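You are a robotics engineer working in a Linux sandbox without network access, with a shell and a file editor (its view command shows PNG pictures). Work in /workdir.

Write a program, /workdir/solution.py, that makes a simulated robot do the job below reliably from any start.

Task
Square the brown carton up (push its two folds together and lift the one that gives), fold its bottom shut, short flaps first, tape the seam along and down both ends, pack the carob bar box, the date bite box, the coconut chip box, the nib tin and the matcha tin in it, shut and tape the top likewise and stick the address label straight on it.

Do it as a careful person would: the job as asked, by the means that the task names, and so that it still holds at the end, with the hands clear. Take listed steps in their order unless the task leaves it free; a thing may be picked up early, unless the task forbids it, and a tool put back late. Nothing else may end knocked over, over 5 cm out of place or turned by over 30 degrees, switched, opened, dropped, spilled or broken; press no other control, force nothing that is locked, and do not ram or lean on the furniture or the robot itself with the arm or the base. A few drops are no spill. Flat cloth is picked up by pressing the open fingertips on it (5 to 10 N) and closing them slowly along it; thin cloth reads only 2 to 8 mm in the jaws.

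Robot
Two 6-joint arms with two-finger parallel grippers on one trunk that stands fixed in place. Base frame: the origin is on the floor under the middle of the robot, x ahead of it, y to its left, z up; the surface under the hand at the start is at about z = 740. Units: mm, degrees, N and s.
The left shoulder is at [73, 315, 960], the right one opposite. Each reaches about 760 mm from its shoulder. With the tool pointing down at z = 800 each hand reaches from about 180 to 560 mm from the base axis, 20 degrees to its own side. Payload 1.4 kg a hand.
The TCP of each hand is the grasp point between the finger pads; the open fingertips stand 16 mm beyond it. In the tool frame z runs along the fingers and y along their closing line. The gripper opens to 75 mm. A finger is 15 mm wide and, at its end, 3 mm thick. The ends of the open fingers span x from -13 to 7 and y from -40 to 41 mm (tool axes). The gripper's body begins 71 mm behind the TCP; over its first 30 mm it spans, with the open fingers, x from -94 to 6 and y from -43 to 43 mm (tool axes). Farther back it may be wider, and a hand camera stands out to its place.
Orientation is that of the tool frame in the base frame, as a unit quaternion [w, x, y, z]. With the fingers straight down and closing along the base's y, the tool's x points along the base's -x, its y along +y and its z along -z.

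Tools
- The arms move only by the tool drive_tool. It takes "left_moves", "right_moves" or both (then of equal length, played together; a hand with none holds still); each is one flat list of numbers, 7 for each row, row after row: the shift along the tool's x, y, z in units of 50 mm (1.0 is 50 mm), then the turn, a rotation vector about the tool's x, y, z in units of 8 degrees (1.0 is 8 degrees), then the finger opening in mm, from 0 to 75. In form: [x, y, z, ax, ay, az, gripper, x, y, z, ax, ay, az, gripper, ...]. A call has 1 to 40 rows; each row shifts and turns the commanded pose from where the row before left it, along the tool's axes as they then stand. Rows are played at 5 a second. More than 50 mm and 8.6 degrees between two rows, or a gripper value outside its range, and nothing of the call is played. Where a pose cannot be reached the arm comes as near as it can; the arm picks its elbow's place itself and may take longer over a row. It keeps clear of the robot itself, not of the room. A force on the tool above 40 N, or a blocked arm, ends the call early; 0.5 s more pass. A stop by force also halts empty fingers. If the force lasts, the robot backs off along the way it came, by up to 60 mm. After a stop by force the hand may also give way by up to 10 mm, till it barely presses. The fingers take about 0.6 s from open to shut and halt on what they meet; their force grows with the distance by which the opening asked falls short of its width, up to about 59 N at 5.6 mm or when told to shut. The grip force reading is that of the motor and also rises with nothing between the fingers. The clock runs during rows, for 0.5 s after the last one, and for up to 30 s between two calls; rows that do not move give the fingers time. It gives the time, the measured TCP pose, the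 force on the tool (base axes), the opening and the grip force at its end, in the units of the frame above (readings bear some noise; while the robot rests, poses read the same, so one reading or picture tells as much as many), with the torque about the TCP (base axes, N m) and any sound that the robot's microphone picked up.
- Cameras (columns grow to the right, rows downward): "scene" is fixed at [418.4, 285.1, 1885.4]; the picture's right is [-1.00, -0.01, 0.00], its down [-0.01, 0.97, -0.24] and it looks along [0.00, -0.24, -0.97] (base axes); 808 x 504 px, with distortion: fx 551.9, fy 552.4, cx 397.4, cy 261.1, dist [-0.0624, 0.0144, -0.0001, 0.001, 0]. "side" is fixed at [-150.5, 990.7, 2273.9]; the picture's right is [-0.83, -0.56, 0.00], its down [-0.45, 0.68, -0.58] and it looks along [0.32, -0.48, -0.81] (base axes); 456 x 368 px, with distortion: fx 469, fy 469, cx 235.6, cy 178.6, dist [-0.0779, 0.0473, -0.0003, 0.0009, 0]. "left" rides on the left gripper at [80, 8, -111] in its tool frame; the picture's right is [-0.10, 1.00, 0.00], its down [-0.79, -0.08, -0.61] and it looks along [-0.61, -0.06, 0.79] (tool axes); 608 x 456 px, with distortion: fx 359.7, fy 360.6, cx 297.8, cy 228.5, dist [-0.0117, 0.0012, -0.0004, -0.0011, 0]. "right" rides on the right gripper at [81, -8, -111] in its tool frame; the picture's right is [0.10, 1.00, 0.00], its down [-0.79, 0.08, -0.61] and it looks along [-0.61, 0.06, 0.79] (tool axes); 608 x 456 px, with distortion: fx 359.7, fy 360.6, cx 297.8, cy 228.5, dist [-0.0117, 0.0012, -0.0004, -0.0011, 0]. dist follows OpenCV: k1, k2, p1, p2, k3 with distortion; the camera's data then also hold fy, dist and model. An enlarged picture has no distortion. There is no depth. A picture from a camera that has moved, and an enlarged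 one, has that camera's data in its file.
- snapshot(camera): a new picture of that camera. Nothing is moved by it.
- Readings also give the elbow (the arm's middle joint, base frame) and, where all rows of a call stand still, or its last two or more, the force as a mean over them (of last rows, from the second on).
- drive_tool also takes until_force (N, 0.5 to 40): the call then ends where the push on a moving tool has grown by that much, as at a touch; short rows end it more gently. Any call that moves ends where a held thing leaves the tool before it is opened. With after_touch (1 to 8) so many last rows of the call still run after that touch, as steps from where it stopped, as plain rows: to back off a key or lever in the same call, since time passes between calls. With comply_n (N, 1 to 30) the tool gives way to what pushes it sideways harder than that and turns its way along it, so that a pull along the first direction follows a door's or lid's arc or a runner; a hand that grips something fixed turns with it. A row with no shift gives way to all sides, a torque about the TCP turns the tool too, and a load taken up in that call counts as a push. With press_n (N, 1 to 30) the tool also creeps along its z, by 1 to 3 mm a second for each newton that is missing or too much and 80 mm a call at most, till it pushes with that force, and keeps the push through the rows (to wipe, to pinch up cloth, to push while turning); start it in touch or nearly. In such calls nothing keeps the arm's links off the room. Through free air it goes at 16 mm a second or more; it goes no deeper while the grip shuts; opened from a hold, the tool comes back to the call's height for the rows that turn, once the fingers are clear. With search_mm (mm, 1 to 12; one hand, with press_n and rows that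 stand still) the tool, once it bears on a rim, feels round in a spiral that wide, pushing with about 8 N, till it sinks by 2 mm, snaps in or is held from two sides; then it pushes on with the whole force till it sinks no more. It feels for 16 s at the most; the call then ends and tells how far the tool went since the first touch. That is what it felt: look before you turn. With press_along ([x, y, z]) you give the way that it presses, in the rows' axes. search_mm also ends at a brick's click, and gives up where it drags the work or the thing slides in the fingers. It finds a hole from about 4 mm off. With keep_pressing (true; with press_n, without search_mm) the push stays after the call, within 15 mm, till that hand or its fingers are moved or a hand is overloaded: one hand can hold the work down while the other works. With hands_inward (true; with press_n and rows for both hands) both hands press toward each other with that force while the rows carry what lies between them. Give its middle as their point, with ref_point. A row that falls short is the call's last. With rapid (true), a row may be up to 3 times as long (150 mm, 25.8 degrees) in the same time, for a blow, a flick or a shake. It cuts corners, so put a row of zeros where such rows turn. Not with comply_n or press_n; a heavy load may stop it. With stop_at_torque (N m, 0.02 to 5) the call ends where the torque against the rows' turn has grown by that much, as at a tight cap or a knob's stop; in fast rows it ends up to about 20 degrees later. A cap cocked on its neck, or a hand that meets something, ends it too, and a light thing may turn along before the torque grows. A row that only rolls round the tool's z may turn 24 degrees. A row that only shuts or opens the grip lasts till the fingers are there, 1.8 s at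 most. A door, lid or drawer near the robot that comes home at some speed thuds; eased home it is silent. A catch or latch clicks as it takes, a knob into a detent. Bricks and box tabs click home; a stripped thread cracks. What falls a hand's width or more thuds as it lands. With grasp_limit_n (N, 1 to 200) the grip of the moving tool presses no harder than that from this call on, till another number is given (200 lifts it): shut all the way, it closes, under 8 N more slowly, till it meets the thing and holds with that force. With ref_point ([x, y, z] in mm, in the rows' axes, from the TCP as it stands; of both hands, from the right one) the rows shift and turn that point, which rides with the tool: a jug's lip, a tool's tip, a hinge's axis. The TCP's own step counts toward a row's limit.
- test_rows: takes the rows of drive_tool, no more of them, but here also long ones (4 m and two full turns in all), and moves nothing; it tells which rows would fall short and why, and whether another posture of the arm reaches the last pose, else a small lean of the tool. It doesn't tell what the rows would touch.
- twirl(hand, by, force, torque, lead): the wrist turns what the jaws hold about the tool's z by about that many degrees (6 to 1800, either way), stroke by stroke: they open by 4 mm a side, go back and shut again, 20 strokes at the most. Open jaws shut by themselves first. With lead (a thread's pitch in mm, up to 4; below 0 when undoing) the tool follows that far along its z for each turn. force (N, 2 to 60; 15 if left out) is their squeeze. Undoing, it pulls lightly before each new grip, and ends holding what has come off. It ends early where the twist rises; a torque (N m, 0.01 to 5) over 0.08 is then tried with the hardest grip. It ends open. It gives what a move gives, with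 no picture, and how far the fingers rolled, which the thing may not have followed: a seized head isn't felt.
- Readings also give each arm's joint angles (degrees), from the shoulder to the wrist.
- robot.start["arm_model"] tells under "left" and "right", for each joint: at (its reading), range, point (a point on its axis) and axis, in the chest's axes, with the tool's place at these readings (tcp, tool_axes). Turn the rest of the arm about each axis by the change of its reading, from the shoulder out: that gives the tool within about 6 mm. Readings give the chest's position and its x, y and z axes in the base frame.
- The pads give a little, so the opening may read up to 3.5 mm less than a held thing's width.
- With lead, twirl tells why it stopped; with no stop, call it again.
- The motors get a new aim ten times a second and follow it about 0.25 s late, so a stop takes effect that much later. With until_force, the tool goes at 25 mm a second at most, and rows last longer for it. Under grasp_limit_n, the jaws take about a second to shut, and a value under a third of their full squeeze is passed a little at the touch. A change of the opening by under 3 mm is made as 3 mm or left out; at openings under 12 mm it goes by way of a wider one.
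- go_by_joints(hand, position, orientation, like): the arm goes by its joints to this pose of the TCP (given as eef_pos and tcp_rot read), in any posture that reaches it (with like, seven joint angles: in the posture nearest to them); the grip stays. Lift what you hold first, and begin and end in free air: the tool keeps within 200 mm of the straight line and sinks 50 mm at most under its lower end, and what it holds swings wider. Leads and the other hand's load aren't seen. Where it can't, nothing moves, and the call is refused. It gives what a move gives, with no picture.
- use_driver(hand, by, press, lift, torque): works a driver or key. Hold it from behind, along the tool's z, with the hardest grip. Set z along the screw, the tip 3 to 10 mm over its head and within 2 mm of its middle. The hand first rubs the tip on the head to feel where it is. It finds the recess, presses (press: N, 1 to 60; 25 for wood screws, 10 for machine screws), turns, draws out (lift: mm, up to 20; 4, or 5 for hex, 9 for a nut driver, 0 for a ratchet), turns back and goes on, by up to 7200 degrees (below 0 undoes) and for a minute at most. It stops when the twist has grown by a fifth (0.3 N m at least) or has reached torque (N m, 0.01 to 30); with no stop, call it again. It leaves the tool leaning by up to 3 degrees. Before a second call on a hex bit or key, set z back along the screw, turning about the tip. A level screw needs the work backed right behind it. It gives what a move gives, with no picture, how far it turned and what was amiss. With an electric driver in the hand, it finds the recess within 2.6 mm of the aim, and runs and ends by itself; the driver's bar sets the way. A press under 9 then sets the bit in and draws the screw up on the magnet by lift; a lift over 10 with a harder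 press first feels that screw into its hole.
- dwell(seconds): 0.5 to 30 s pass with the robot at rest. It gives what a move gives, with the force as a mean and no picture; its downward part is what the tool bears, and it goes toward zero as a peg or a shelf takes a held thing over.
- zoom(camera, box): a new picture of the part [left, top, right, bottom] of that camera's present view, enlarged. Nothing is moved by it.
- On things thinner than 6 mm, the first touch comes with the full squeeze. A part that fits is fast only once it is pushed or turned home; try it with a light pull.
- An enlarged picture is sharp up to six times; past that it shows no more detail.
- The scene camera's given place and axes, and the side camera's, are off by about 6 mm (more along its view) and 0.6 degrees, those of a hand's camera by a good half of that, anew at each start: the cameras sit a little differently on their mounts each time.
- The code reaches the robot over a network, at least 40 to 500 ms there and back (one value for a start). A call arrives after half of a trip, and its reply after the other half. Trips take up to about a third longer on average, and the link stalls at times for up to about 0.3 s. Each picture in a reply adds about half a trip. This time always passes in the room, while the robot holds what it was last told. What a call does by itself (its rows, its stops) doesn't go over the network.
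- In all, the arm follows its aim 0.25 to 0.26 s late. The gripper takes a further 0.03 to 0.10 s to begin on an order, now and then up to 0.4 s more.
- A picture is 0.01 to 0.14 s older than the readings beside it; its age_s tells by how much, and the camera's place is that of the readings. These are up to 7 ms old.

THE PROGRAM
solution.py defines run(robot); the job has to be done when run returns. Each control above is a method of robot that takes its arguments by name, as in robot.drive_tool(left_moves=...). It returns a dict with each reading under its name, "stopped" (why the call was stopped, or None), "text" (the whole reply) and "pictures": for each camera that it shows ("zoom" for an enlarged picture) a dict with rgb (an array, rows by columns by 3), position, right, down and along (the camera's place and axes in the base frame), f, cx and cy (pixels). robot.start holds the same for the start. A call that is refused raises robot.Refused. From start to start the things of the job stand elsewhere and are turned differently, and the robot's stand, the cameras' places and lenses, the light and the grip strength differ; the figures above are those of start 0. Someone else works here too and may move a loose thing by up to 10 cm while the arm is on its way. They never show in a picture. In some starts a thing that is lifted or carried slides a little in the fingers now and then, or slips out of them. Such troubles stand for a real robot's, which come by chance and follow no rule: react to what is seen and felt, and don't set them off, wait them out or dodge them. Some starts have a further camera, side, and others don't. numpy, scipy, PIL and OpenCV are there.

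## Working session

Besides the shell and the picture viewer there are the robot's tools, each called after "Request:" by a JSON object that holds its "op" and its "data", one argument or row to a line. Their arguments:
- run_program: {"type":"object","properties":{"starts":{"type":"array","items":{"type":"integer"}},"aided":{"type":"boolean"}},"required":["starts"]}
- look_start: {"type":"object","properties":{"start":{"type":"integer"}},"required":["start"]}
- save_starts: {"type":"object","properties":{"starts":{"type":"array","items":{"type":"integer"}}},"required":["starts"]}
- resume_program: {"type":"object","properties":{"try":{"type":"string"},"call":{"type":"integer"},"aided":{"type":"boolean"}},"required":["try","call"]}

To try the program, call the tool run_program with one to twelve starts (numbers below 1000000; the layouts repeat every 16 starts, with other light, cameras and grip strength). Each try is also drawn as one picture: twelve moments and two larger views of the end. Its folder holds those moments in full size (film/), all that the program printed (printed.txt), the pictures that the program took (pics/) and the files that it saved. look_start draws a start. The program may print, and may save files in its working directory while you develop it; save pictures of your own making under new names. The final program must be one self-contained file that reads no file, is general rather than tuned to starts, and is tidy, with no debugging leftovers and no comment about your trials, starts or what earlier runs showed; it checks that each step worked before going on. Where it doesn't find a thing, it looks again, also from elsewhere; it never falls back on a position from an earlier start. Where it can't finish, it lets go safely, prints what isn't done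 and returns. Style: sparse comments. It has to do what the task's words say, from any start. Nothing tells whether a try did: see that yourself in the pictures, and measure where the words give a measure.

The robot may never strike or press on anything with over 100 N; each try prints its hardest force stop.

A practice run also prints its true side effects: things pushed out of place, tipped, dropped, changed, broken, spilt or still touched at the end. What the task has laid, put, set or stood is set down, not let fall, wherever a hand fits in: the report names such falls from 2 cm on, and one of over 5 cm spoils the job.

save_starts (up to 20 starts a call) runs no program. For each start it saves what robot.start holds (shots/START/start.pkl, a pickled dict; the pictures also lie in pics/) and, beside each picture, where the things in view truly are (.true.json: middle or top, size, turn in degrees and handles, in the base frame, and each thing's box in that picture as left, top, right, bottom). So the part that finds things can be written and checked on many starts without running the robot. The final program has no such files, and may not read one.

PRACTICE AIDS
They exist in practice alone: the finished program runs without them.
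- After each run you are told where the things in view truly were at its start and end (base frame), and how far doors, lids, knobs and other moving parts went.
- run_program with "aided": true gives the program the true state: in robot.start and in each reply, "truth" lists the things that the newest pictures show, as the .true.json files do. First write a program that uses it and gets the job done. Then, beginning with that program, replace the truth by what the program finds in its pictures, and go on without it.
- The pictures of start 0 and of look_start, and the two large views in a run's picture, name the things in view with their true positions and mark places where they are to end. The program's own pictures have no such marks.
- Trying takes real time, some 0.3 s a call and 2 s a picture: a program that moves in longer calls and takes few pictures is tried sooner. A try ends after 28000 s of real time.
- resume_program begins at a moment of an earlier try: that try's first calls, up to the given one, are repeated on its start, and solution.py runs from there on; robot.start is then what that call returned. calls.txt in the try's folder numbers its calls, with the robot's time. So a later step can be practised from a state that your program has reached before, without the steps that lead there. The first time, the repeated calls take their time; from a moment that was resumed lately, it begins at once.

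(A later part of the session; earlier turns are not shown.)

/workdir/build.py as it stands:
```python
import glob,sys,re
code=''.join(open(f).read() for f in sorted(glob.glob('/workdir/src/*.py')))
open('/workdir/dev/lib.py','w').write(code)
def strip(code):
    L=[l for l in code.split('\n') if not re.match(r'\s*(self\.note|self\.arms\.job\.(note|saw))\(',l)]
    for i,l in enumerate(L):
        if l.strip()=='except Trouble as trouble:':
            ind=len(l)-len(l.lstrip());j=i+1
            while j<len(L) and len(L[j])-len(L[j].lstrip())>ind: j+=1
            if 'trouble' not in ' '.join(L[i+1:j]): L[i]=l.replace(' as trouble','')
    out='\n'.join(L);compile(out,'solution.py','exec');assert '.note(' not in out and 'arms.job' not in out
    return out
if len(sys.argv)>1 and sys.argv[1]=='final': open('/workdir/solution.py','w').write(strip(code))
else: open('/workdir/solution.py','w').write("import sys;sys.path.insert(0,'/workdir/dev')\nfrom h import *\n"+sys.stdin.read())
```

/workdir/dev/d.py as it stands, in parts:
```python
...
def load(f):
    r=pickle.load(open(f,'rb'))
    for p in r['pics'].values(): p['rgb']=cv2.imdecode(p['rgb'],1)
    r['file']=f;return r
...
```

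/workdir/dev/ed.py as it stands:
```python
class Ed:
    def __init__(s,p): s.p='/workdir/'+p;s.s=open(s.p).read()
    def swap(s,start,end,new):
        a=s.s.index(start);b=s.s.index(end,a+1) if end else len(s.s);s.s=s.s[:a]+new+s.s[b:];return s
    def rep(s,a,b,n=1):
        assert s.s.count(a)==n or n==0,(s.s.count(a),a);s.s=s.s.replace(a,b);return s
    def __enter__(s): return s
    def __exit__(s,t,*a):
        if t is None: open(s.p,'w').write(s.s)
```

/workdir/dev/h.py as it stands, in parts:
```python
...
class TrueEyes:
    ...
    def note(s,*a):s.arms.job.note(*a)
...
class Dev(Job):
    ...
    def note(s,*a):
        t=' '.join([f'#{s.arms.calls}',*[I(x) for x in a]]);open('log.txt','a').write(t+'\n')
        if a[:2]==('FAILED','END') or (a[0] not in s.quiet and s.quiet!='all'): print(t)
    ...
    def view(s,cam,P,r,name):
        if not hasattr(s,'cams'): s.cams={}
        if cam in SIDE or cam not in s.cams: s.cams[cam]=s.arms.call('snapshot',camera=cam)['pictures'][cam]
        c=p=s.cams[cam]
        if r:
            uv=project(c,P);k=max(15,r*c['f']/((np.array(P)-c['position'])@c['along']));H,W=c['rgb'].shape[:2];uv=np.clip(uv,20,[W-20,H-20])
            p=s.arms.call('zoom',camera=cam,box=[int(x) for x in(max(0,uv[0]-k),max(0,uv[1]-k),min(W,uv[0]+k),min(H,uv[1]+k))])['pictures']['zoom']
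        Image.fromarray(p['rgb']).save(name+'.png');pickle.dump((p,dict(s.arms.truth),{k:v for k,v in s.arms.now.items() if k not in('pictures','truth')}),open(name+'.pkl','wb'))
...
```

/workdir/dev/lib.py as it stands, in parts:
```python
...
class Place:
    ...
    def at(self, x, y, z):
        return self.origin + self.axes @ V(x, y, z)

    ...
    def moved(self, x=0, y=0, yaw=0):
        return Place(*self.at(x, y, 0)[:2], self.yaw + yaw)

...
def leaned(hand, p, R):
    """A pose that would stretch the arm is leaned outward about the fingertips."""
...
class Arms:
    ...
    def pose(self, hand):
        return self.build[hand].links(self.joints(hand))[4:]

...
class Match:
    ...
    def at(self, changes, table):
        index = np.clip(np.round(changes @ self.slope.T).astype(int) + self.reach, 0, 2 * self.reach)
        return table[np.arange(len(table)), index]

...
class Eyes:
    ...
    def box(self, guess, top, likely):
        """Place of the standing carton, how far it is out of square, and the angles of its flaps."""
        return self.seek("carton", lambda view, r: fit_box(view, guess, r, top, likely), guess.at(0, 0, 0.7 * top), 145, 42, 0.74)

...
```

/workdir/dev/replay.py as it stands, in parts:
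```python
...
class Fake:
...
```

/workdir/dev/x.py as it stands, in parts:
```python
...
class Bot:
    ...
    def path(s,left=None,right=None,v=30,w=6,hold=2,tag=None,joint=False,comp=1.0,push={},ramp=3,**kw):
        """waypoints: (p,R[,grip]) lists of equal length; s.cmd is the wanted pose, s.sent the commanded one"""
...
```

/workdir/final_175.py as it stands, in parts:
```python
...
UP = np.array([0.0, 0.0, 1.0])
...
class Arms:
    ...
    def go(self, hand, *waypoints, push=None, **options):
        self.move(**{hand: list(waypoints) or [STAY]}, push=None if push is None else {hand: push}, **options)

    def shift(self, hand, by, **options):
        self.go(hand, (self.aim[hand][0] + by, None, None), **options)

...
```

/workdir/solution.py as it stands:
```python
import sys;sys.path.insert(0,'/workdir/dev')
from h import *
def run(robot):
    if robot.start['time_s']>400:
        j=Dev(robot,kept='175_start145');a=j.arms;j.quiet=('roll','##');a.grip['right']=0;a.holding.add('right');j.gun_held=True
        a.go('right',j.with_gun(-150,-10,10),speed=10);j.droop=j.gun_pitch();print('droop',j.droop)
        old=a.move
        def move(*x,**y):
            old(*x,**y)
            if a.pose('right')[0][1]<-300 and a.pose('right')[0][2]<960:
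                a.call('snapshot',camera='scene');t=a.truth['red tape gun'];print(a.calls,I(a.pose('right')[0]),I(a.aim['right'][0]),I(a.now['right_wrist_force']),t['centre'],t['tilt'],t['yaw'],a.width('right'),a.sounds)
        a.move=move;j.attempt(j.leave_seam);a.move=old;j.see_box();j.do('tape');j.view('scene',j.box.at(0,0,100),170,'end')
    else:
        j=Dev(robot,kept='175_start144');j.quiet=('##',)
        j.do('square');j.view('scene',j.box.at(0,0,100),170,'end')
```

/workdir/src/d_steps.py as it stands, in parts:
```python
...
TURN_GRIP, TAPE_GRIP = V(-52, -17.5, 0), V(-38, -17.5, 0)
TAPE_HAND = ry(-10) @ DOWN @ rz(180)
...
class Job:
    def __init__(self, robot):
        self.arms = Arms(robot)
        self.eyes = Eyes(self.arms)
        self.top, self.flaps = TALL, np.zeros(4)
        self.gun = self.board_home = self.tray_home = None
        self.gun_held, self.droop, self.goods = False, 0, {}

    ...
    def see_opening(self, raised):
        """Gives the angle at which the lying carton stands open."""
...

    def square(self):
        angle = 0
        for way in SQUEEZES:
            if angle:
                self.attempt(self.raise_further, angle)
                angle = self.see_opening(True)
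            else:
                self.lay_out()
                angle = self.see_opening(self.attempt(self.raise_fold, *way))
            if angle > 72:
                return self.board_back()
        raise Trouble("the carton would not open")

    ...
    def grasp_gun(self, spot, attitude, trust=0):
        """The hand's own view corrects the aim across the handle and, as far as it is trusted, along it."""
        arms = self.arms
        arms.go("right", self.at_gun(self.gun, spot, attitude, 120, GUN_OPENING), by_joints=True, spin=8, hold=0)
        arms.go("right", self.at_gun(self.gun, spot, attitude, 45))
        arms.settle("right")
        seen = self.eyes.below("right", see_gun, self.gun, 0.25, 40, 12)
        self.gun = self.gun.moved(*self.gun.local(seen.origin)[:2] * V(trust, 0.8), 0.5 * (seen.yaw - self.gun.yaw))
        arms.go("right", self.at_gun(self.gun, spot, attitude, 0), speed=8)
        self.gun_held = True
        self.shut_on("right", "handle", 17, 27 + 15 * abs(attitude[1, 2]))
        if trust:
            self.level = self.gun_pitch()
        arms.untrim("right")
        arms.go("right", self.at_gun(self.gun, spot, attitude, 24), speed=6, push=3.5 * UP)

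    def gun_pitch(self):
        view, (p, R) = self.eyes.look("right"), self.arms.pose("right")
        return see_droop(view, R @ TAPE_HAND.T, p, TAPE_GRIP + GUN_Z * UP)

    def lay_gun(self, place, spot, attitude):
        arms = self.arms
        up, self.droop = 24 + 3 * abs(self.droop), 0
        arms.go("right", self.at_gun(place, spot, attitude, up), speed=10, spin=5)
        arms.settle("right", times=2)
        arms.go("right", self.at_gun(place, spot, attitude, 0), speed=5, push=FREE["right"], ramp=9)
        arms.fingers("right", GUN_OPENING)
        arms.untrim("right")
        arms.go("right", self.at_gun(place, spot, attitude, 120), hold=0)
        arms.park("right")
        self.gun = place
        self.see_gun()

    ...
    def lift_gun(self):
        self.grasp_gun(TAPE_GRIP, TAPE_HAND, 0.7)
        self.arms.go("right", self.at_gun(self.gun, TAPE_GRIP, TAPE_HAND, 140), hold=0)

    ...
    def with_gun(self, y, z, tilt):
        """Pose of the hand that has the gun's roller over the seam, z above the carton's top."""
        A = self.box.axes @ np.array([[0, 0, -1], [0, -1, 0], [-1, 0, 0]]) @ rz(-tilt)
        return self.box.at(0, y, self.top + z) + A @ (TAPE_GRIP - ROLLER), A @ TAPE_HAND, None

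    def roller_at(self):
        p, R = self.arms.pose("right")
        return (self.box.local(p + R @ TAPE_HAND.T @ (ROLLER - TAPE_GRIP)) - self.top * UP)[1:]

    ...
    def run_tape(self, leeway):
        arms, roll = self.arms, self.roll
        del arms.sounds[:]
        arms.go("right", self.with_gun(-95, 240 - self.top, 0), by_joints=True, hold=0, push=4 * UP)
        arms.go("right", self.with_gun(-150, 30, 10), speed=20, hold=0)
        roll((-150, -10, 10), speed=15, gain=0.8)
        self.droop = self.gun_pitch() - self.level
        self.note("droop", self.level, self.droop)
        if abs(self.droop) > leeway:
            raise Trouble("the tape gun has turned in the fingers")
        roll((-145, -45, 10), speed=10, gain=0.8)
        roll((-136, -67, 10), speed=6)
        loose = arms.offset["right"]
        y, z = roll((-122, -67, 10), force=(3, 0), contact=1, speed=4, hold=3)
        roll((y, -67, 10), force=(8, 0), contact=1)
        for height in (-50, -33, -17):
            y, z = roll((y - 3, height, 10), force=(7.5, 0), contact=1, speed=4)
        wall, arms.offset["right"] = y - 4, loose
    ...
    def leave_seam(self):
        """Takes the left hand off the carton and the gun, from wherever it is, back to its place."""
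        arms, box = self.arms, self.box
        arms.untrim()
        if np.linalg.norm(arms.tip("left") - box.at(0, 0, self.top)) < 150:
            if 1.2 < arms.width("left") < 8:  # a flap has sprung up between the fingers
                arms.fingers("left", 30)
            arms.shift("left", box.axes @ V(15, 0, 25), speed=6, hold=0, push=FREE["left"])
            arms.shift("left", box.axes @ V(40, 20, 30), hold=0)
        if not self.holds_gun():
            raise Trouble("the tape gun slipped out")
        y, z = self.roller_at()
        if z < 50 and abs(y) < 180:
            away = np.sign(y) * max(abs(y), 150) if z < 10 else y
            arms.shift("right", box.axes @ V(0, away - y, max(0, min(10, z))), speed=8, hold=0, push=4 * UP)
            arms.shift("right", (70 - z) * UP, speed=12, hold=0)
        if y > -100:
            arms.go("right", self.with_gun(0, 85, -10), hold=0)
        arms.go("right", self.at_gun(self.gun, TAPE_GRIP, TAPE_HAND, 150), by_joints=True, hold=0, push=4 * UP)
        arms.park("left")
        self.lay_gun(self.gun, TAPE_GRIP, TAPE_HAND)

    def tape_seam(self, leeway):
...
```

Request:
{"op": "resume_program", "data": {
  "try": "175_start145",
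  "call": 274,
  "aided": true
}}

```text
start 145: the program ran to its end; ended at 961 s after 120 calls; force stops 0; side effects: none; picture: runs/178_start145/film.png
truly, at the start (base frame, mm): brown carton middle [408.0, 44.0, 742.0], turned -111.0 degrees; carob bar box middle [272.0, 303.0, 764.0], turned -91.0 degrees; brown carton inside top [366.0, 60.0, 818.0], turned -111.0 degrees; date bite box middle [352.0, 302.0, 766.0], turned -91.0 degrees; coconut chip box middle [427.0, 301.0, 766.0], turned -91.0 degrees; nib tin middle [499.0, 344.0, 767.0], turned -91.0 degrees; matcha tin middle [498.0, 254.0, 767.0], turned -91.0 degrees; address label middle [671.0, -341.0, 815.0], turned -76.0 degrees; brown carton back bottom flap middle [271.0, -64.0, 751.0], turned to 0.0 degrees (shut 90.0, open 0.0); brown carton right bottom flap middle [262.0, -98.0, 744.0], turned to -0.0 degrees (shut 90.0, open 0.0); brown carton back wall middle [354.0, -96.0, 751.0], turned to 178.0 degrees (shut 90.0, open 0.0); brown carton front bottom flap middle [325.0, 76.0, 742.0], turned to 0.0 degrees (shut 90.0, open 0.0); brown carton left bottom flap middle [342.0, 107.0, 748.0], turned to 0.0 degrees (shut 90.0, open 0.0); brown carton left wall middle [421.0, 77.0, 748.0], turned to 2.0 degrees (shut 90.0, open 0.0); snack board middle [382.0, 301.0, 744.0], turned -91.0 degrees; brown carton back top flap middle [437.0, -128.0, 751.0], turned to 0.0 degrees (shut 90.0, open 0.0)
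truly, at the end (base frame, mm): brown carton middle [403.0, -87.0, 866.0], turned -30.0 degrees; carob bar box middle [272.0, 303.0, 764.0], turned -91.0 degrees; brown carton inside top [441.0, -21.0, 911.0], turned -30.0 degrees; date bite box middle [352.0, 302.0, 766.0], turned -91.0 degrees; coconut chip box middle [427.0, 301.0, 766.0], turned -91.0 degrees; nib tin middle [499.0, 344.0, 767.0], turned -91.0 degrees; matcha tin middle [498.0, 254.0, 767.0], turned -91.0 degrees; address label middle [671.0, -341.0, 815.0], turned -76.0 degrees; snack board middle [382.0, 301.0, 744.0], turned -91.0 degrees; red tape gun middle [409.0, -340.0, 777.0], turned 47.0 degrees; tape gun board middle [392.0, -331.0, 744.0], turned -85.0 degrees; brown carton front bottom flap middle [421.0, -54.0, 917.0], turned to 90.3 degrees (shut 90.0, open 0.0); brown carton left wall middle [343.0, 35.0, 866.0], turned to 89.9 degrees (shut 90.0, open 0.0); brown carton left bottom flap middle [377.0, 16.0, 913.0], turned to 90.0 degrees (shut 90.0, open 0.0); brown carton front top flap middle [403.0, -87.0, 778.0], turned to 1.5 degrees (shut 90.0, open 0.0); brown carton back wall middle [479.0, 46.0, 866.0], turned to 90.1 degrees (shut 90.0, open 0.0)
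truly, parts that move: brown carton back bottom flap turns from 90 (shut) to 0 (open) degrees: 0 at the start, 0 to 90.3 on the way, 90.3 at the end; brown carton right bottom flap turns from 90 (shut) to 0 (open) degrees: -0 at the start, -0 to 90 on the way, 90 at the end; brown carton back wall turns from 90 (shut) to 0 (open) degrees: 178 at the start, 88.3 to 178 on the way, 90.1 at the end; brown carton front bottom flap turns from 90 (shut) to 0 (open) degrees: 0 at the start, 0 to 90.3 on the way, 90.3 at the end; brown carton left bottom flap turns from 90 (shut) to 0 (open) degrees: 0 at the start, 0 to 90 on the way, 90 at the end; brown carton left wall turns from 90 (shut) to 0 (open) degrees: 2 at the start, 2 to 91.7 on the way, 89.9 at the end; brown carton back top flap turns from 90 (shut) to 0 (open) degrees: 0 at the start, -1.8 to 1.6 on the way, 0.1 at the end; brown carton left top flap turns from 90 (shut) to 0 (open) degrees: 1.3 at the start, 1.3 to 1.3 on the way, 1.3 at the end
droop 36
#7 !! reach right -16 641,-133,1193 3,52,15,42,33,-5
10 382,-391,926 386,-391,927 0,0,-2 [391.0, -350.0, 886.0] 25 49.0 21.8 []
12 380,-392,924 386,-391,927 1,0,-2 [391.0, -350.0, 885.0] 25 48.0 21.8 []
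15 383,-394,908 386,-391,909 2,-1,-2 [393.0, -353.0, 869.0] 25 48.0 21.8 []
17 383,-394,907 386,-391,909 -1,0,-1 [393.0, -353.0, 868.0] 25 48.0 21.8 []
19 384,-393,907 386,-391,909 1,0,-1 [394.0, -352.0, 868.0] 24 48.0 21.8 []
21 388,-391,796 386,-391,777 -5,-2,17 [405.0, -344.0, 777.0] 0 47.0 21.8 []
23 384,-388,776 386,-391,777 0,0,2 [405.0, -344.0, 777.0] 0 47.0 49.7 []
25 391,-395,898 386,-391,897 -1,-1,-2 [405.0, -344.0, 777.0] 0 47.0 49.7 []
#28 saw tape gun scene 401,-348,48 0.90 err -4,-4,1
#29 saw carton scene 446,12,45 1 53,54,94,74 0.85 err -2,-4,0 true l90 b52 f52 l87 -
#33 flap 3
#40 saw carton scene 439,-24,60 0 53,53,94,74 0.86 err -2,-4,0 true l90 b52 f51 l87 r87
#41 saw tape gun scene 401,-348,47 0.90 err -4,-4,0
#47 saw below right 404,-351,48 0.77 err 3,-3,0
#49 handle 22
#60 shut 0,59,-5
#64 droop -6 -1
#117 saw tape gun scene 406,-342,48 0.90 err -3,-2,1
#118 saw shut carton scene 439,-25,60 1 0.81
```

```bash
cd /workdir/dev; cat > q9.py <<'E'
from d import *
j=Job.__new__(Job)
for top in (TALL,SHORT):
  j.top=top
  for b in (TAPE_AT,TAPE_AT.moved(15,-15,8),ASIDE[1]):
    j.box=b;print(top,b,[(w,round(ik('right',*j.with_gun(*w)[:2])[1]),round(ik('right',*leaned('right',*j.with_gun(*w)[:2]))[1])) for w in((-150,30,10),(-150,70,10),(-95,240-top,0),(-130,240-top,0),(-130,240-top,-10),(0,85,-10))])
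E
python q9.py
```

```text
179.0 445,-20,60 [((-150, 30, 10), 18, 18), ((-150, 70, 10), 3, 3), ((-95, 61.0, 0), 40, 40), ((-130, 61.0, 0), 32, 32), ((-130, 61.0, -10), 42, 42), ((0, 85, -10), 57, 57)]
179.0 465,-15,68 [((-150, 30, 10), -17, 4), ((-150, 70, 10), -30, 4), ((-95, 61.0, 0), 19, 19), ((-130, 61.0, 0), 2, 4), ((-130, 61.0, -10), 23, 23), ((0, 85, -10), 46, 46)]
179.0 428,-90,53 [((-150, 30, 10), 28, 28), ((-150, 70, 10), 26, 26), ((-95, 61.0, 0), 37, 37), ((-130, 61.0, 0), 34, 34), ((-130, 61.0, -10), 40, 40), ((0, 85, -10), 56, 56)]
106.0 445,-20,60 [((-150, 30, 10), 31, 31), ((-150, 70, 10), 29, 29), ((-95, 134.0, 0), 40, 40), ((-130, 134.0, 0), 32, 32), ((-130, 134.0, -10), 42, 42), ((0, 85, -10), 57, 57)]
106.0 465,-15,68 [((-150, 30, 10), 4, 4), ((-150, 70, 10), -7, 4), ((-95, 134.0, 0), 19, 19), ((-130, 134.0, 0), 2, 4), ((-130, 134.0, -10), 23, 23), ((0, 85, -10), 46, 46)]
106.0 428,-90,53 [((-150, 30, 10), 28, 28), ((-150, 70, 10), 28, 28), ((-95, 134.0, 0), 37, 37), ((-130, 134.0, 0), 34, 34), ((-130, 134.0, -10), 40, 40), ((0, 85, -10), 53, 53)]
```

Request:
{"op": "resume_program", "data": {
  "try": "175_start144",
  "call": 83,
  "aided": true
}}

```text
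start 144: the program ran to its end; ended at 227 s after 25 calls; force stops 0; side effects: none; picture: runs/179_start144/film.png
truly, at the start (base frame, mm): brown carton middle [489.0, 40.0, 742.0], turned -115.0 degrees; carob bar box middle [330.0, 310.0, 764.0], turned -88.0 degrees; brown carton inside top [448.0, 59.0, 818.0], turned -115.0 degrees; date bite box middle [410.0, 313.0, 766.0], turned -88.0 degrees; coconut chip box middle [485.0, 315.0, 766.0], turned -88.0 degrees; nib tin middle [555.0, 363.0, 767.0], turned -88.0 degrees; matcha tin middle [558.0, 273.0, 767.0], turned -88.0 degrees; address label middle [726.0, -340.0, 815.0], turned -100.0 degrees; brown carton back bottom flap middle [345.0, -59.0, 751.0], turned to 0.0 degrees (shut 90.0, open 0.0); brown carton back wall middle [426.0, -96.0, 751.0], turned to 178.0 degrees (shut 90.0, open 0.0); brown carton front bottom flap middle [408.0, 77.0, 742.0], turned to 0.0 degrees (shut 90.0, open 0.0); brown carton left bottom flap middle [427.0, 107.0, 748.0], turned to 0.0 degrees (shut 90.0, open 0.0); brown carton back top flap middle [506.0, -134.0, 751.0], turned to 0.0 degrees (shut 90.0, open 0.0); brown carton left wall middle [504.0, 72.0, 748.0], turned to 2.0 degrees (shut 90.0, open 0.0); snack board middle [440.0, 314.0, 744.0], turned -88.0 degrees; brown carton front top flap middle [569.0, 2.0, 742.0], turned to 0.0 degrees (shut 90.0, open 0.0)
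truly, at the end (base frame, mm): brown carton middle [429.0, 45.0, 742.0], turned -94.0 degrees; carob bar box middle [330.0, 310.0, 764.0], turned -88.0 degrees; brown carton inside top [385.0, 48.0, 818.0], turned -94.0 degrees; date bite box middle [410.0, 313.0, 766.0], turned -88.0 degrees; coconut chip box middle [485.0, 315.0, 766.0], turned -88.0 degrees; nib tin middle [555.0, 363.0, 767.0], turned -88.0 degrees; matcha tin middle [558.0, 273.0, 767.0], turned -88.0 degrees; address label middle [726.0, -340.0, 815.0], turned -100.0 degrees; red tape gun middle [447.0, -353.0, 777.0], turned -4.0 degrees; tape gun board middle [450.0, -347.0, 744.0], turned -104.0 degrees; snack board middle [440.0, 314.0, 744.0], turned -88.0 degrees; brown carton left bottom flap middle [352.0, 165.0, 819.0], turned to 0.0 degrees (shut 90.0, open 0.0); brown carton right bottom flap middle [337.0, -58.0, 819.0], turned to -0.0 degrees (shut 90.0, open 0.0); brown carton right wall middle [422.0, -64.0, 819.0], turned to 92.2 degrees (shut 90.0, open 0.0); brown carton left wall middle [437.0, 159.0, 819.0], turned to 92.2 degrees (shut 90.0, open 0.0)
truly, parts that move: brown carton back bottom flap turns from 90 (shut) to 0 (open) degrees: 0 at the start, 0 to 0 on the way, 0 at the end; brown carton back wall turns from 90 (shut) to 0 (open) degrees: 178 at the start, 45 to 178 on the way, 87.8 at the end; brown carton front bottom flap turns from 90 (shut) to 0 (open) degrees: 0 at the start, 0 to 0.6 on the way, 0.6 at the end; brown carton left bottom flap turns from 90 (shut) to 0 (open) degrees: 0 at the start, 0 to 0 on the way, 0 at the end; brown carton back top flap turns from 90 (shut) to 0 (open) degrees: 0 at the start, 0 to 0 on the way, 0 at the end; brown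 carton left wall turns from 90 (shut) to 0 (open) degrees: 2 at the start, 2 to 135 on the way, 92.2 at the end; brown carton front top flap turns from 90 (shut) to 0 (open) degrees: 0 at the start, 0 to 0.4 on the way, 0.4 at the end; brown carton left top flap turns from 90 (shut) to 0 (open) degrees: 0 at the start, 0 to 1.9 on the way, 1.4 at the end
#8 folds 2,1 -2,110,3 -7,-259,4
#9 squeezed -3,109,4 -29,-252,13 2,26,15 -1,-24,-2
#13 lag 7,17,-7
#14 swung 0,114,3 -11,-75,113 1,3,7 -8,-13,-1
#16 over 0,115,2 -14,-62,100 0,4,6 -7,-16,5
#23 saw opened carton scene 433,41,-4 92 0.85 err 3,-8,0 true l92 b0 - l1 -
```

```bash
cd /workdir; python - <<'E'
import sys;sys.path.insert(0,'dev')
from ed import Ed
with Ed('src/d_steps.py') as e:
    e.rep('''    def square(self):
        angle = 0
''','''    def square(self, angle=0):
''')
E
python build.py <<'E'
def run(robot):
        j=Dev(robot,kept='175_start144');j.quiet=('##',)
        j.do(lambda:j.square(j.see_opening(False)),'stand');j.view('scene',j.box.at(0,0,100),170,'end')
E
```

```text
(no output)
```

Request:
{"op": "resume_program", "data": {
  "try": "175_start144",
  "call": 104,
  "aided": true
}}

```text
start 144: the program ran to its end; ended at 326 s after 39 calls; force stops 1, the hardest at 40 N; side effects: none; picture: runs/180_start144/film.png
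truly, at the start (base frame, mm): brown carton middle [489.0, 40.0, 742.0], turned -115.0 degrees; carob bar box middle [330.0, 310.0, 764.0], turned -88.0 degrees; brown carton inside top [448.0, 59.0, 818.0], turned -115.0 degrees; date bite box middle [410.0, 313.0, 766.0], turned -88.0 degrees; coconut chip box middle [485.0, 315.0, 766.0], turned -88.0 degrees; nib tin middle [555.0, 363.0, 767.0], turned -88.0 degrees; matcha tin middle [558.0, 273.0, 767.0], turned -88.0 degrees; address label middle [726.0, -340.0, 815.0], turned -100.0 degrees; brown carton back bottom flap middle [345.0, -59.0, 751.0], turned to 0.0 degrees (shut 90.0, open 0.0); brown carton back wall middle [426.0, -96.0, 751.0], turned to 178.0 degrees (shut 90.0, open 0.0); brown carton front bottom flap middle [408.0, 77.0, 742.0], turned to 0.0 degrees (shut 90.0, open 0.0); brown carton left bottom flap middle [427.0, 107.0, 748.0], turned to 0.0 degrees (shut 90.0, open 0.0); brown carton back top flap middle [506.0, -134.0, 751.0], turned to 0.0 degrees (shut 90.0, open 0.0); brown carton left wall middle [504.0, 72.0, 748.0], turned to 2.0 degrees (shut 90.0, open 0.0); snack board middle [440.0, 314.0, 744.0], turned -88.0 degrees; brown carton front top flap middle [569.0, 2.0, 742.0], turned to 0.0 degrees (shut 90.0, open 0.0)
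truly, at the end (base frame, mm): brown carton middle [297.0, -2.0, 866.0], turned -80.0 degrees; carob bar box middle [330.0, 310.0, 764.0], turned -88.0 degrees; brown carton inside top [372.0, 11.0, 911.0], turned -80.0 degrees; date bite box middle [410.0, 315.0, 766.0], turned -87.0 degrees; coconut chip box middle [485.0, 316.0, 766.0], turned -88.0 degrees; nib tin middle [555.0, 363.0, 767.0], turned -88.0 degrees; matcha tin middle [558.0, 273.0, 767.0], turned -88.0 degrees; address label middle [726.0, -340.0, 815.0], turned -100.0 degrees; red tape gun middle [447.0, -353.0, 777.0], turned -4.0 degrees; brown carton right bottom flap middle [393.0, -108.0, 951.0], turned to -0.0 degrees (shut 90.0, open 0.0); tape gun board middle [450.0, -347.0, 744.0], turned -104.0 degrees; brown carton right wall middle [393.0, -108.0, 866.0], turned to 82.8 degrees (shut 90.0, open 0.0); snack board middle [440.0, 314.0, 744.0], turned -88.0 degrees; brown carton left bottom flap middle [354.0, 111.0, 951.0], turned to 1.3 degrees (shut 90.0, open 0.0); brown carton right top flap middle [393.0, -108.0, 782.0], turned to -0.0 degrees (shut 90.0, open 0.0); brown carton front bottom flap middle [297.0, -2.0, 955.0], turned to 0.3 degrees (shut 90.0, open 0.0)
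truly, parts that move: brown carton back bottom flap turns from 90 (shut) to 0 (open) degrees: 0 at the start, -34.4 to 20.7 on the way, 2.3 at the end; brown carton back wall turns from 90 (shut) to 0 (open) degrees: 178 at the start, 45 to 178 on the way, 97.2 at the end; brown carton front bottom flap turns from 90 (shut) to 0 (open) degrees: 0 at the start, 0 to 0.3 on the way, 0.3 at the end; brown carton left bottom flap turns from 90 (shut) to 0 (open) degrees: 0 at the start, 0 to 1.4 on the way, 1.3 at the end; brown carton back top flap turns from 90 (shut) to 0 (open) degrees: 0 at the start, 0 to 1.2 on the way, 1 at the end; brown carton left wall turns from 90 (shut) to 0 (open) degrees: 2 at the start, 2 to 135 on the way, 82.8 at the end; brown carton front top flap turns from 90 (shut) to 0 (open) degrees: 0 at the start, 0 to 0.5 on the way, 0.5 at the end; brown carton right wall turns from 90 (shut) to 0 (open) degrees: 2 at the start, 2 to 135 on the way, 82.8 at the end
#3 MISSED flat carton scene 474,135,-2 0.47 err 36,15,1
#4 MISSED flat carton scene 456,55,178 0.51 err 18,-64,1
#5 MISSED flat carton side 367,-126,-105 0.50 err -70,-245,78
#9 MISSED flat carton hand 466,-26,-2 0.54 err 33,-159,-2
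#10 saw opened carton scene 439,92,-2 54 0.80 err 5,44,2 true l52 b0 - - r0
#15 lag 0,-2,-5 10,0
#16 swung -2,116,5 -11,-79,112 -4,2,5 -10,-13,0
#16 !! reach right -12 432,79,841 50,76,15,83,115,48
#18 over 2,119,7 -10,-63,101 -2,4,5 -6,-13,8
#25 saw opened carton scene 438,70,-5 93 0.85 err 3,-8,0 true l92 - - l1 r0
#29 flap 3
#32 !! reach right 2 425,-6,1040 47,42,35,86,102,-55
#37 saw carton scene 375,-2,11 -9 1,3,2,1 0.84 err 1,-3,3 true l83 b2 f0 l1 r0
```

```bash
cd /workdir; python - <<'E'
import sys;sys.path.insert(0,'dev')
from ed import Ed
with Ed('src/d_steps.py') as e:
    e.rep('''    def square(self, angle=0):
''','''    def square(self):
        angle = 0
''')
    e.rep('self.gun_held, self.droop, self.goods = False, 0, {}','self.gun_held, self.gun_level, self.goods = False, 0, {}')
    e.rep('self.level = self.gun_pitch()','self.gun_level = self.gun_pitch()')
    e.rep('''    def lay_gun(self, place, spot, attitude):
        arms = self.arms
        up, self.droop = 24 + 3 * abs(self.droop), 0
''','''    def lay_gun(self, place, spot, attitude, up=24):
        """Takes aim at a height at which the gun's nose is clear of the board, even if it has sunk."""
        arms = self.arms
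''')
    e.rep('''        self.droop = self.gun_pitch() - self.level
        self.note("droop", self.level, self.droop)
        if abs(self.droop) > leeway:
''','''        if abs(self.gun_pitch() - self.gun_level) > leeway:
''')
    e.rep('''            arms.shift("right", (70 - z) * UP, speed=12, hold=0)
        if y > -100:
            arms.go("right", self.with_gun(0, 85, -10), hold=0)
''','''            arms.shift("right", ((70 if y > -100 else 35) - z) * UP, speed=12, hold=0)
        if y > -170:
            arms.go("right", self.with_gun(0, 85, -10) if y > -100 else self.with_gun(-135, 250 - self.top, -5), hold=0)
''')
    e.rep('self.lay_gun(self.gun, TAPE_GRIP, TAPE_HAND)','self.lay_gun(self.gun, TAPE_GRIP, TAPE_HAND, 105)')
E
python build.py final; python -m pyflakes solution.py 2>/dev/null; python - <<'E'
import runpy;m=runpy.run_path('/workdir/solution.py');print('ok',m['run'])
E
diff final_175.py solution.py | grep -c '^[<>]'; grep -n "open(\|pickle\|truth\|note(" solution.py; head -24 solution.py; cp solution.py final_181.py; cp -r src src_old13
```

```text
ok <function run at 0x7fc5ed574360>
167
"""Squares up the brown carton, tapes its bottom, packs it, tapes its top and labels it."""
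import re
from contextlib import suppress
from itertools import product

import cv2
import numpy as np
from scipy import ndimage
from scipy.optimize import least_squares
from scipy.spatial.transform import Rotation

rad, deg = np.radians, np.degrees
TABLE = 740.0
UP = np.array([0.0, 0.0, 1.0])
DOWN = np.diag([-1.0, 1.0, -1.0])
SIDE = {"left": 1, "right": -1}
LOW = np.array([-148, -88, 17, -88, 2, -118.0])
HIGH = np.array([173, 118, 175, 88, 178, 118.0])
STIFFNESS = np.array([78, 80, 80, 28, 11, 10.0])  # N m per radian


class Trouble(Exception):
    """A step did not have its effect."""
```

```bash
cd /workdir/dev; cat > q7.py <<'E'
from replay import *
def st(run):
    v=pickle.load(open(f'/workdir/rooms/{run}.pkl','rb'));r=Fake(run);j=Job(r);j.note=lambda *a:print(*[I(x) for x in a]) if a[0]=='FAILED' else 0;j.saw=lambda *a:0;j.arms.job=j
    for o,d in zip((j,j.arms,j.eyes),v):o.__dict__.update(d)
    for h in SIDE:r.pose[h]=j.arms.sent[h]
    return j,r
P='/workdir/runs/175_start145/pics/';H='/workdir/runs/177_start145/pics/324_right.png'
for top in (TALL,SHORT):
    j,r=st('175_start145');j.top=top;w=j.arms.width;j.arms.width=lambda h:21.8 if h=='right' else w(h);r.by=lambda *a:0
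    j.gun_pitch=iter([0,20]).__next__;j.eyes.below=lambda h,see,g,*a:g;j.see_gun=lambda:0
    old=j.arms.move
    def move(*x,**y): old(*x,**y);print(I(j.roller_at()),I(ik('right',*j.arms.aim['right'])[1]),end=' | ')
    j.lift_gun();j.arms.move=move;print(j.tape_seam(3))
E
python q7.py; cd ..; ls runs/178_start145/pics | grep right.png
```

```text
-214,25 13 | -214,25 13 | -214,25 13 | -214,25 13 | -214,25 13 | -214,25 13 | -214,25 13 | -214,25 13 | -104,85 41 | -152,47 19 | -154,26 32 | FAILED run_tape the tape gun has turned in the fingers
-154,26 32 | -154,26 32 | -154,30 29 | -153,26 26 | -137,102 35 | -208,9 13 | -208,9 13 | -212,-34 13 | -209,-36 13 | -208,-37 13 | -198,-156 13 | -198,-156 13 | -212,-14 13 | 168,28 14 | False
-214,98 13 | -214,98 13 | -214,98 13 | -214,98 13 | -214,98 13 | -214,98 13 | -214,98 13 | -214,98 13 | -104,158 41 | -160,50 32 | -153,-1 32 | FAILED run_tape the tape gun has turned in the fingers
-153,-1 32 | -153,-1 32 | -153,-1 32 | -157,71 32 | -141,188 35 | -208,82 13 | -208,82 13 | -212,39 13 | -209,37 13 | -208,36 13 | -198,-83 13 | -198,-83 13 | -212,59 13 | 168,101 14 | False
323_right.png
367_right.png
370_right.png
385_right.png
```

Request:
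{"op": "run_program", "data": {
  "starts": [156,157,158,159,160,161,162,163,164,165,166,167]
}}

```text
start 156: the program ran to its end; ended at 1417 s after 718 calls; force stops 0; side effects: none; picture: runs/181_start156/film.png
truly, at the start (base frame, mm): brown carton middle [361.0, -111.0, 742.0], turned -66.0 degrees; carob bar box middle [236.0, 232.0, 764.0], turned -89.0 degrees; brown carton inside top [320.0, -129.0, 818.0], turned -66.0 degrees; date bite box middle [316.0, 234.0, 766.0], turned -89.0 degrees; coconut chip box middle [390.0, 236.0, 766.0], turned -89.0 degrees; nib tin middle [461.0, 283.0, 767.0], turned -89.0 degrees; matcha tin middle [463.0, 193.0, 767.0], turned -89.0 degrees; address label middle [657.0, -430.0, 815.0], turned -75.0 degrees; brown carton left wall middle [347.0, -79.0, 748.0], turned to 2.0 degrees (shut 90.0, open 0.0); brown carton left bottom flap middle [269.0, -113.0, 748.0], turned to 0.0 degrees (shut 90.0, open 0.0); brown carton front bottom flap middle [279.0, -147.0, 742.0], turned to 0.0 degrees (shut 90.0, open 0.0); brown carton left top flap middle [424.0, -45.0, 748.0], turned to 0.0 degrees (shut 90.0, open 0.0); snack board middle [345.0, 235.0, 744.0], turned -89.0 degrees; brown carton front top flap middle [442.0, -76.0, 742.0], turned to 0.0 degrees (shut 90.0, open 0.0); brown carton back wall middle [421.0, -249.0, 751.0], turned to 178.0 degrees (shut 90.0, open 0.0); brown carton back bottom flap middle [339.0, -284.0, 751.0], turned to 0.0 degrees (shut 90.0, open 0.0)
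truly, at the end (base frame, mm): brown carton middle [361.0, -99.0, 792.0], turned 149.0 degrees; carob bar box middle [434.0, -13.0, 762.0], turned -28.0 degrees; brown carton inside top [400.0, -33.0, 748.0], turned 149.0 degrees; date bite box middle [398.0, -76.0, 764.0], turned -30.0 degrees; coconut chip box middle [395.0, -79.0, 800.0], turned -29.0 degrees; nib tin middle [458.0, -28.0, 799.0], turned -117.0 degrees; matcha tin middle [408.0, 0.0, 796.0], turned -108.0 degrees; address label middle [383.0, -57.0, 845.0], turned -121.0 degrees; snack board middle [346.0, 235.0, 744.0], turned -89.0 degrees; red tape gun middle [388.0, -518.0, 777.0], turned 7.0 degrees; brown carton front top flap middle [381.0, -66.0, 843.0], turned to 90.3 degrees (shut 90.0, open 0.0); tape gun board middle [389.0, -507.0, 744.0], turned -92.0 degrees; brown carton right top flap middle [335.0, 8.0, 839.0], turned to 89.9 degrees (shut 90.0, open 0.0); brown carton right wall middle [302.0, 26.0, 792.0], turned to 87.5 degrees (shut 90.0, open 0.0); brown carton back top flap middle [415.0, 3.0, 843.0], turned to 90.2 degrees (shut 90.0, open 0.0); brown carton back wall middle [434.0, 36.0, 792.0], turned to 92.5 degrees (shut 90.0, open 0.0)
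truly, parts that move: brown carton left wall turns from 90 (shut) to 0 (open) degrees: 2 at the start, 2 to 135 on the way, 87.5 at the end; brown carton left bottom flap turns from 90 (shut) to 0 (open) degrees: 0 at the start, 0 to 102.7 on the way, 89.7 at the end; brown carton front bottom flap turns from 90 (shut) to 0 (open) degrees: 0 at the start, -11.7 to 90.3 on the way, 90 at the end; brown carton left top flap turns from 90 (shut) to 0 (open) degrees: 0 at the start, -6.3 to 100.4 on the way, 89.9 at the end; brown carton front top flap turns from 90 (shut) to 0 (open) degrees: 0 at the start, -0.2 to 90.3 on the way, 90.3 at the end; brown carton back wall turns from 90 (shut) to 0 (open) degrees: 178 at the start, 45 to 178 on the way, 92.5 at the end; brown carton back bottom flap turns from 90 (shut) to 0 (open) degrees: 0 at the start, -32.5 to 90.3 on the way, 90 at the end; brown carton back top flap turns from 90 (shut) to 0 (open) degrees: 0 at the start, -5.5 to 90.3 on the way, 90.2 at the end
The carton is packed, taped and labelled.

start 157: the program ran to its end; ended at 1531 s after 704 calls; force stops 0; side effects: none; picture: runs/181_start157/film.png
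truly, at the start (base frame, mm): brown carton middle [457.0, -45.0, 742.0], turned -111.0 degrees; carob bar box middle [330.0, 222.0, 764.0], turned -87.0 degrees; brown carton inside top [415.0, -29.0, 818.0], turned -111.0 degrees; date bite box middle [409.0, 227.0, 766.0], turned -87.0 degrees; coconut chip box middle [484.0, 231.0, 766.0], turned -87.0 degrees; nib tin middle [554.0, 280.0, 767.0], turned -87.0 degrees; matcha tin middle [559.0, 190.0, 767.0], turned -87.0 degrees; address label middle [721.0, -392.0, 815.0], turned -62.0 degrees; brown carton back bottom flap middle [320.0, -153.0, 751.0], turned to 0.0 degrees (shut 90.0, open 0.0); brown carton right bottom flap middle [311.0, -187.0, 744.0], turned to -0.0 degrees (shut 90.0, open 0.0); brown carton front bottom flap middle [374.0, -13.0, 742.0], turned to 0.0 degrees (shut 90.0, open 0.0); brown carton back wall middle [403.0, -185.0, 751.0], turned to 178.0 degrees (shut 90.0, open 0.0); brown carton left bottom flap middle [390.0, 18.0, 748.0], turned to 0.0 degrees (shut 90.0, open 0.0); brown carton left wall middle [470.0, -13.0, 748.0], turned to 2.0 degrees (shut 90.0, open 0.0); brown carton back top flap middle [486.0, -217.0, 751.0], turned to 0.0 degrees (shut 90.0, open 0.0); brown carton front top flap middle [540.0, -77.0, 742.0], turned to 0.0 degrees (shut 90.0, open 0.0)
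truly, at the end (base frame, mm): brown carton middle [419.0, -100.0, 792.0], turned 149.0 degrees; carob bar box middle [496.0, -16.0, 762.0], turned -30.0 degrees; brown carton inside top [458.0, -33.0, 748.0], turned 149.0 degrees; date bite box middle [459.0, -78.0, 764.0], turned -28.0 degrees; coconut chip box middle [456.0, -78.0, 800.0], turned -30.0 degrees; nib tin middle [522.0, -31.0, 799.0], turned -113.0 degrees; matcha tin middle [469.0, -2.0, 796.0], turned -106.0 degrees; address label middle [445.0, -60.0, 845.0], turned -119.0 degrees; red tape gun middle [456.0, -456.0, 777.0], turned -4.0 degrees; tape gun board middle [464.0, -446.0, 744.0], turned -102.0 degrees; snack board middle [440.0, 228.0, 744.0], turned -87.0 degrees
truly, parts that move: brown carton back bottom flap turns from 90 (shut) to 0 (open) degrees: 0 at the start, -30.6 to 90.3 on the way, 90 at the end; brown carton right bottom flap turns from 90 (shut) to 0 (open) degrees: -0 at the start, -0 to 104.2 on the way, 89.7 at the end; brown carton front bottom flap turns from 90 (shut) to 0 (open) degrees: 0 at the start, -12.3 to 90.3 on the way, 90 at the end; brown carton back wall turns from 90 (shut) to 0 (open) degrees: 178 at the start, 45 to 178 on the way, 90.6 at the end; brown carton left bottom flap turns from 90 (shut) to 0 (open) degrees: 0 at the start, 0 to 103.2 on the way, 89.7 at the end; brown carton left wall turns from 90 (shut) to 0 (open) degrees: 2 at the start, 2 to 135 on the way, 89.4 at the end; brown carton back top flap turns from 90 (shut) to 0 (open) degrees: 0 at the start, -2.2 to 90.3 on the way, 90.2 at the end; brown carton front top flap turns from 90 (shut) to 0 (open) degrees: 0 at the start, -7.7 to 90.3 on the way, 90.2 at the end
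The carton is packed, taped and labelled.

start 158: the program ran to its end; ended at 2171 s after 1011 calls; force stops 0; side effects: none; picture: runs/181_start158/film.png
truly, at the start (base frame, mm): brown carton middle [274.0, -226.0, 742.0], turned -114.0 degrees; carob bar box middle [350.0, 38.0, 764.0], turned -134.0 degrees; brown carton inside top [233.0, -208.0, 818.0], turned -114.0 degrees; date bite box middle [408.0, -18.0, 766.0], turned -134.0 degrees; coconut chip box middle [461.0, -70.0, 766.0], turned -134.0 degrees; nib tin middle [544.0, -88.0, 767.0], turned -134.0 degrees; matcha tin middle [482.0, -153.0, 767.0], turned -134.0 degrees; address label middle [230.0, -723.0, 815.0], turned -146.0 degrees; brown carton back top flap middle [294.0, -399.0, 751.0], turned to 0.0 degrees (shut 90.0, open 0.0); carton leaflet middle [476.0, -540.0, 873.0], turned -141.0 degrees; brown carton back wall middle [213.0, -363.0, 751.0], turned to 178.0 degrees (shut 90.0, open 0.0); brown carton front top flap middle [355.0, -262.0, 742.0], turned to 0.0 degrees (shut 90.0, open 0.0); brown carton back bottom flap middle [132.0, -327.0, 751.0], turned to 0.0 degrees (shut 90.0, open 0.0); brown carton left top flap middle [366.0, -228.0, 748.0], turned to 0.0 degrees (shut 90.0, open 0.0); brown carton left wall middle [288.0, -194.0, 748.0], turned to 2.0 degrees (shut 90.0, open 0.0); label feeder middle [244.0, -744.0, 777.0], turned -146.0 degrees
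truly, at the end (base frame, mm): brown carton middle [286.0, -313.0, 792.0], turned 147.0 degrees; carob bar box middle [370.0, -234.0, 763.0], turned -33.0 degrees; brown carton inside top [328.0, -249.0, 748.0], turned 147.0 degrees; date bite box middle [329.0, -293.0, 764.0], turned -32.0 degrees; coconut chip box middle [326.0, -294.0, 800.0], turned -33.0 degrees; nib tin middle [392.0, -250.0, 799.0], turned -112.0 degrees; matcha tin middle [341.0, -218.0, 796.0], turned -99.0 degrees; address label middle [311.0, -273.0, 845.0], turned -123.0 degrees; brown carton front top flap middle [307.0, -281.0, 843.0], turned to 90.2 degrees (shut 90.0, open 0.0); brown carton right top flap middle [266.0, -208.0, 839.0], turned to 89.9 degrees (shut 90.0, open 0.0); brown carton left top flap middle [389.0, -289.0, 839.0], turned to 89.9 degrees (shut 90.0, open 0.0); brown carton back top flap middle [349.0, -216.0, 843.0], turned to 90.2 degrees (shut 90.0, open 0.0); red tape gun middle [-27.0, -575.0, 777.0], turned -18.0 degrees; brown carton right wall middle [234.0, -187.0, 792.0], turned to 89.6 degrees (shut 90.0, open 0.0); brown carton front bottom flap middle [307.0, -281.0, 742.0], turned to 90.0 degrees (shut 90.0, open 0.0); brown carton left wall middle [421.0, -309.0, 792.0], turned to 89.6 degrees (shut 90.0, open 0.0)
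truly, parts that move: brown carton back top flap turns from 90 (shut) to 0 (open) degrees: 0 at the start, -4 to 90.3 on the way, 90.2 at the end; brown carton back wall turns from 90 (shut) to 0 (open) degrees: 178 at the start, 45 to 178 on the way, 90.4 at the end; brown carton front top flap turns from 90 (shut) to 0 (open) degrees: 0 at the start, -6.2 to 90.3 on the way, 90.2 at the end; brown carton back bottom flap turns from 90 (shut) to 0 (open) degrees: 0 at the start, -31 to 90.3 on the way, 90 at the end; brown carton left top flap turns from 90 (shut) to 0 (open) degrees: 0 at the start, -10.2 to 99 on the way, 89.9 at the end; brown carton left wall turns from 90 (shut) to 0 (open) degrees: 2 at the start, 2 to 135 on the way, 89.6 at the end; brown carton front bottom flap turns from 90 (shut) to 0 (open) degrees: 0 at the start, -10.2 to 90 on the way, 90 at the end; brown carton left bottom flap turns from 90 (shut) to 0 (open) degrees: 0 at the start, 0 to 105.7 on the way, 89.7 at the end
The carton is packed, taped and labelled.

start 159: the program ran to its end; ended at 1482 s after 744 calls; force stops 0; side effects: none; picture: runs/181_start159/film.png
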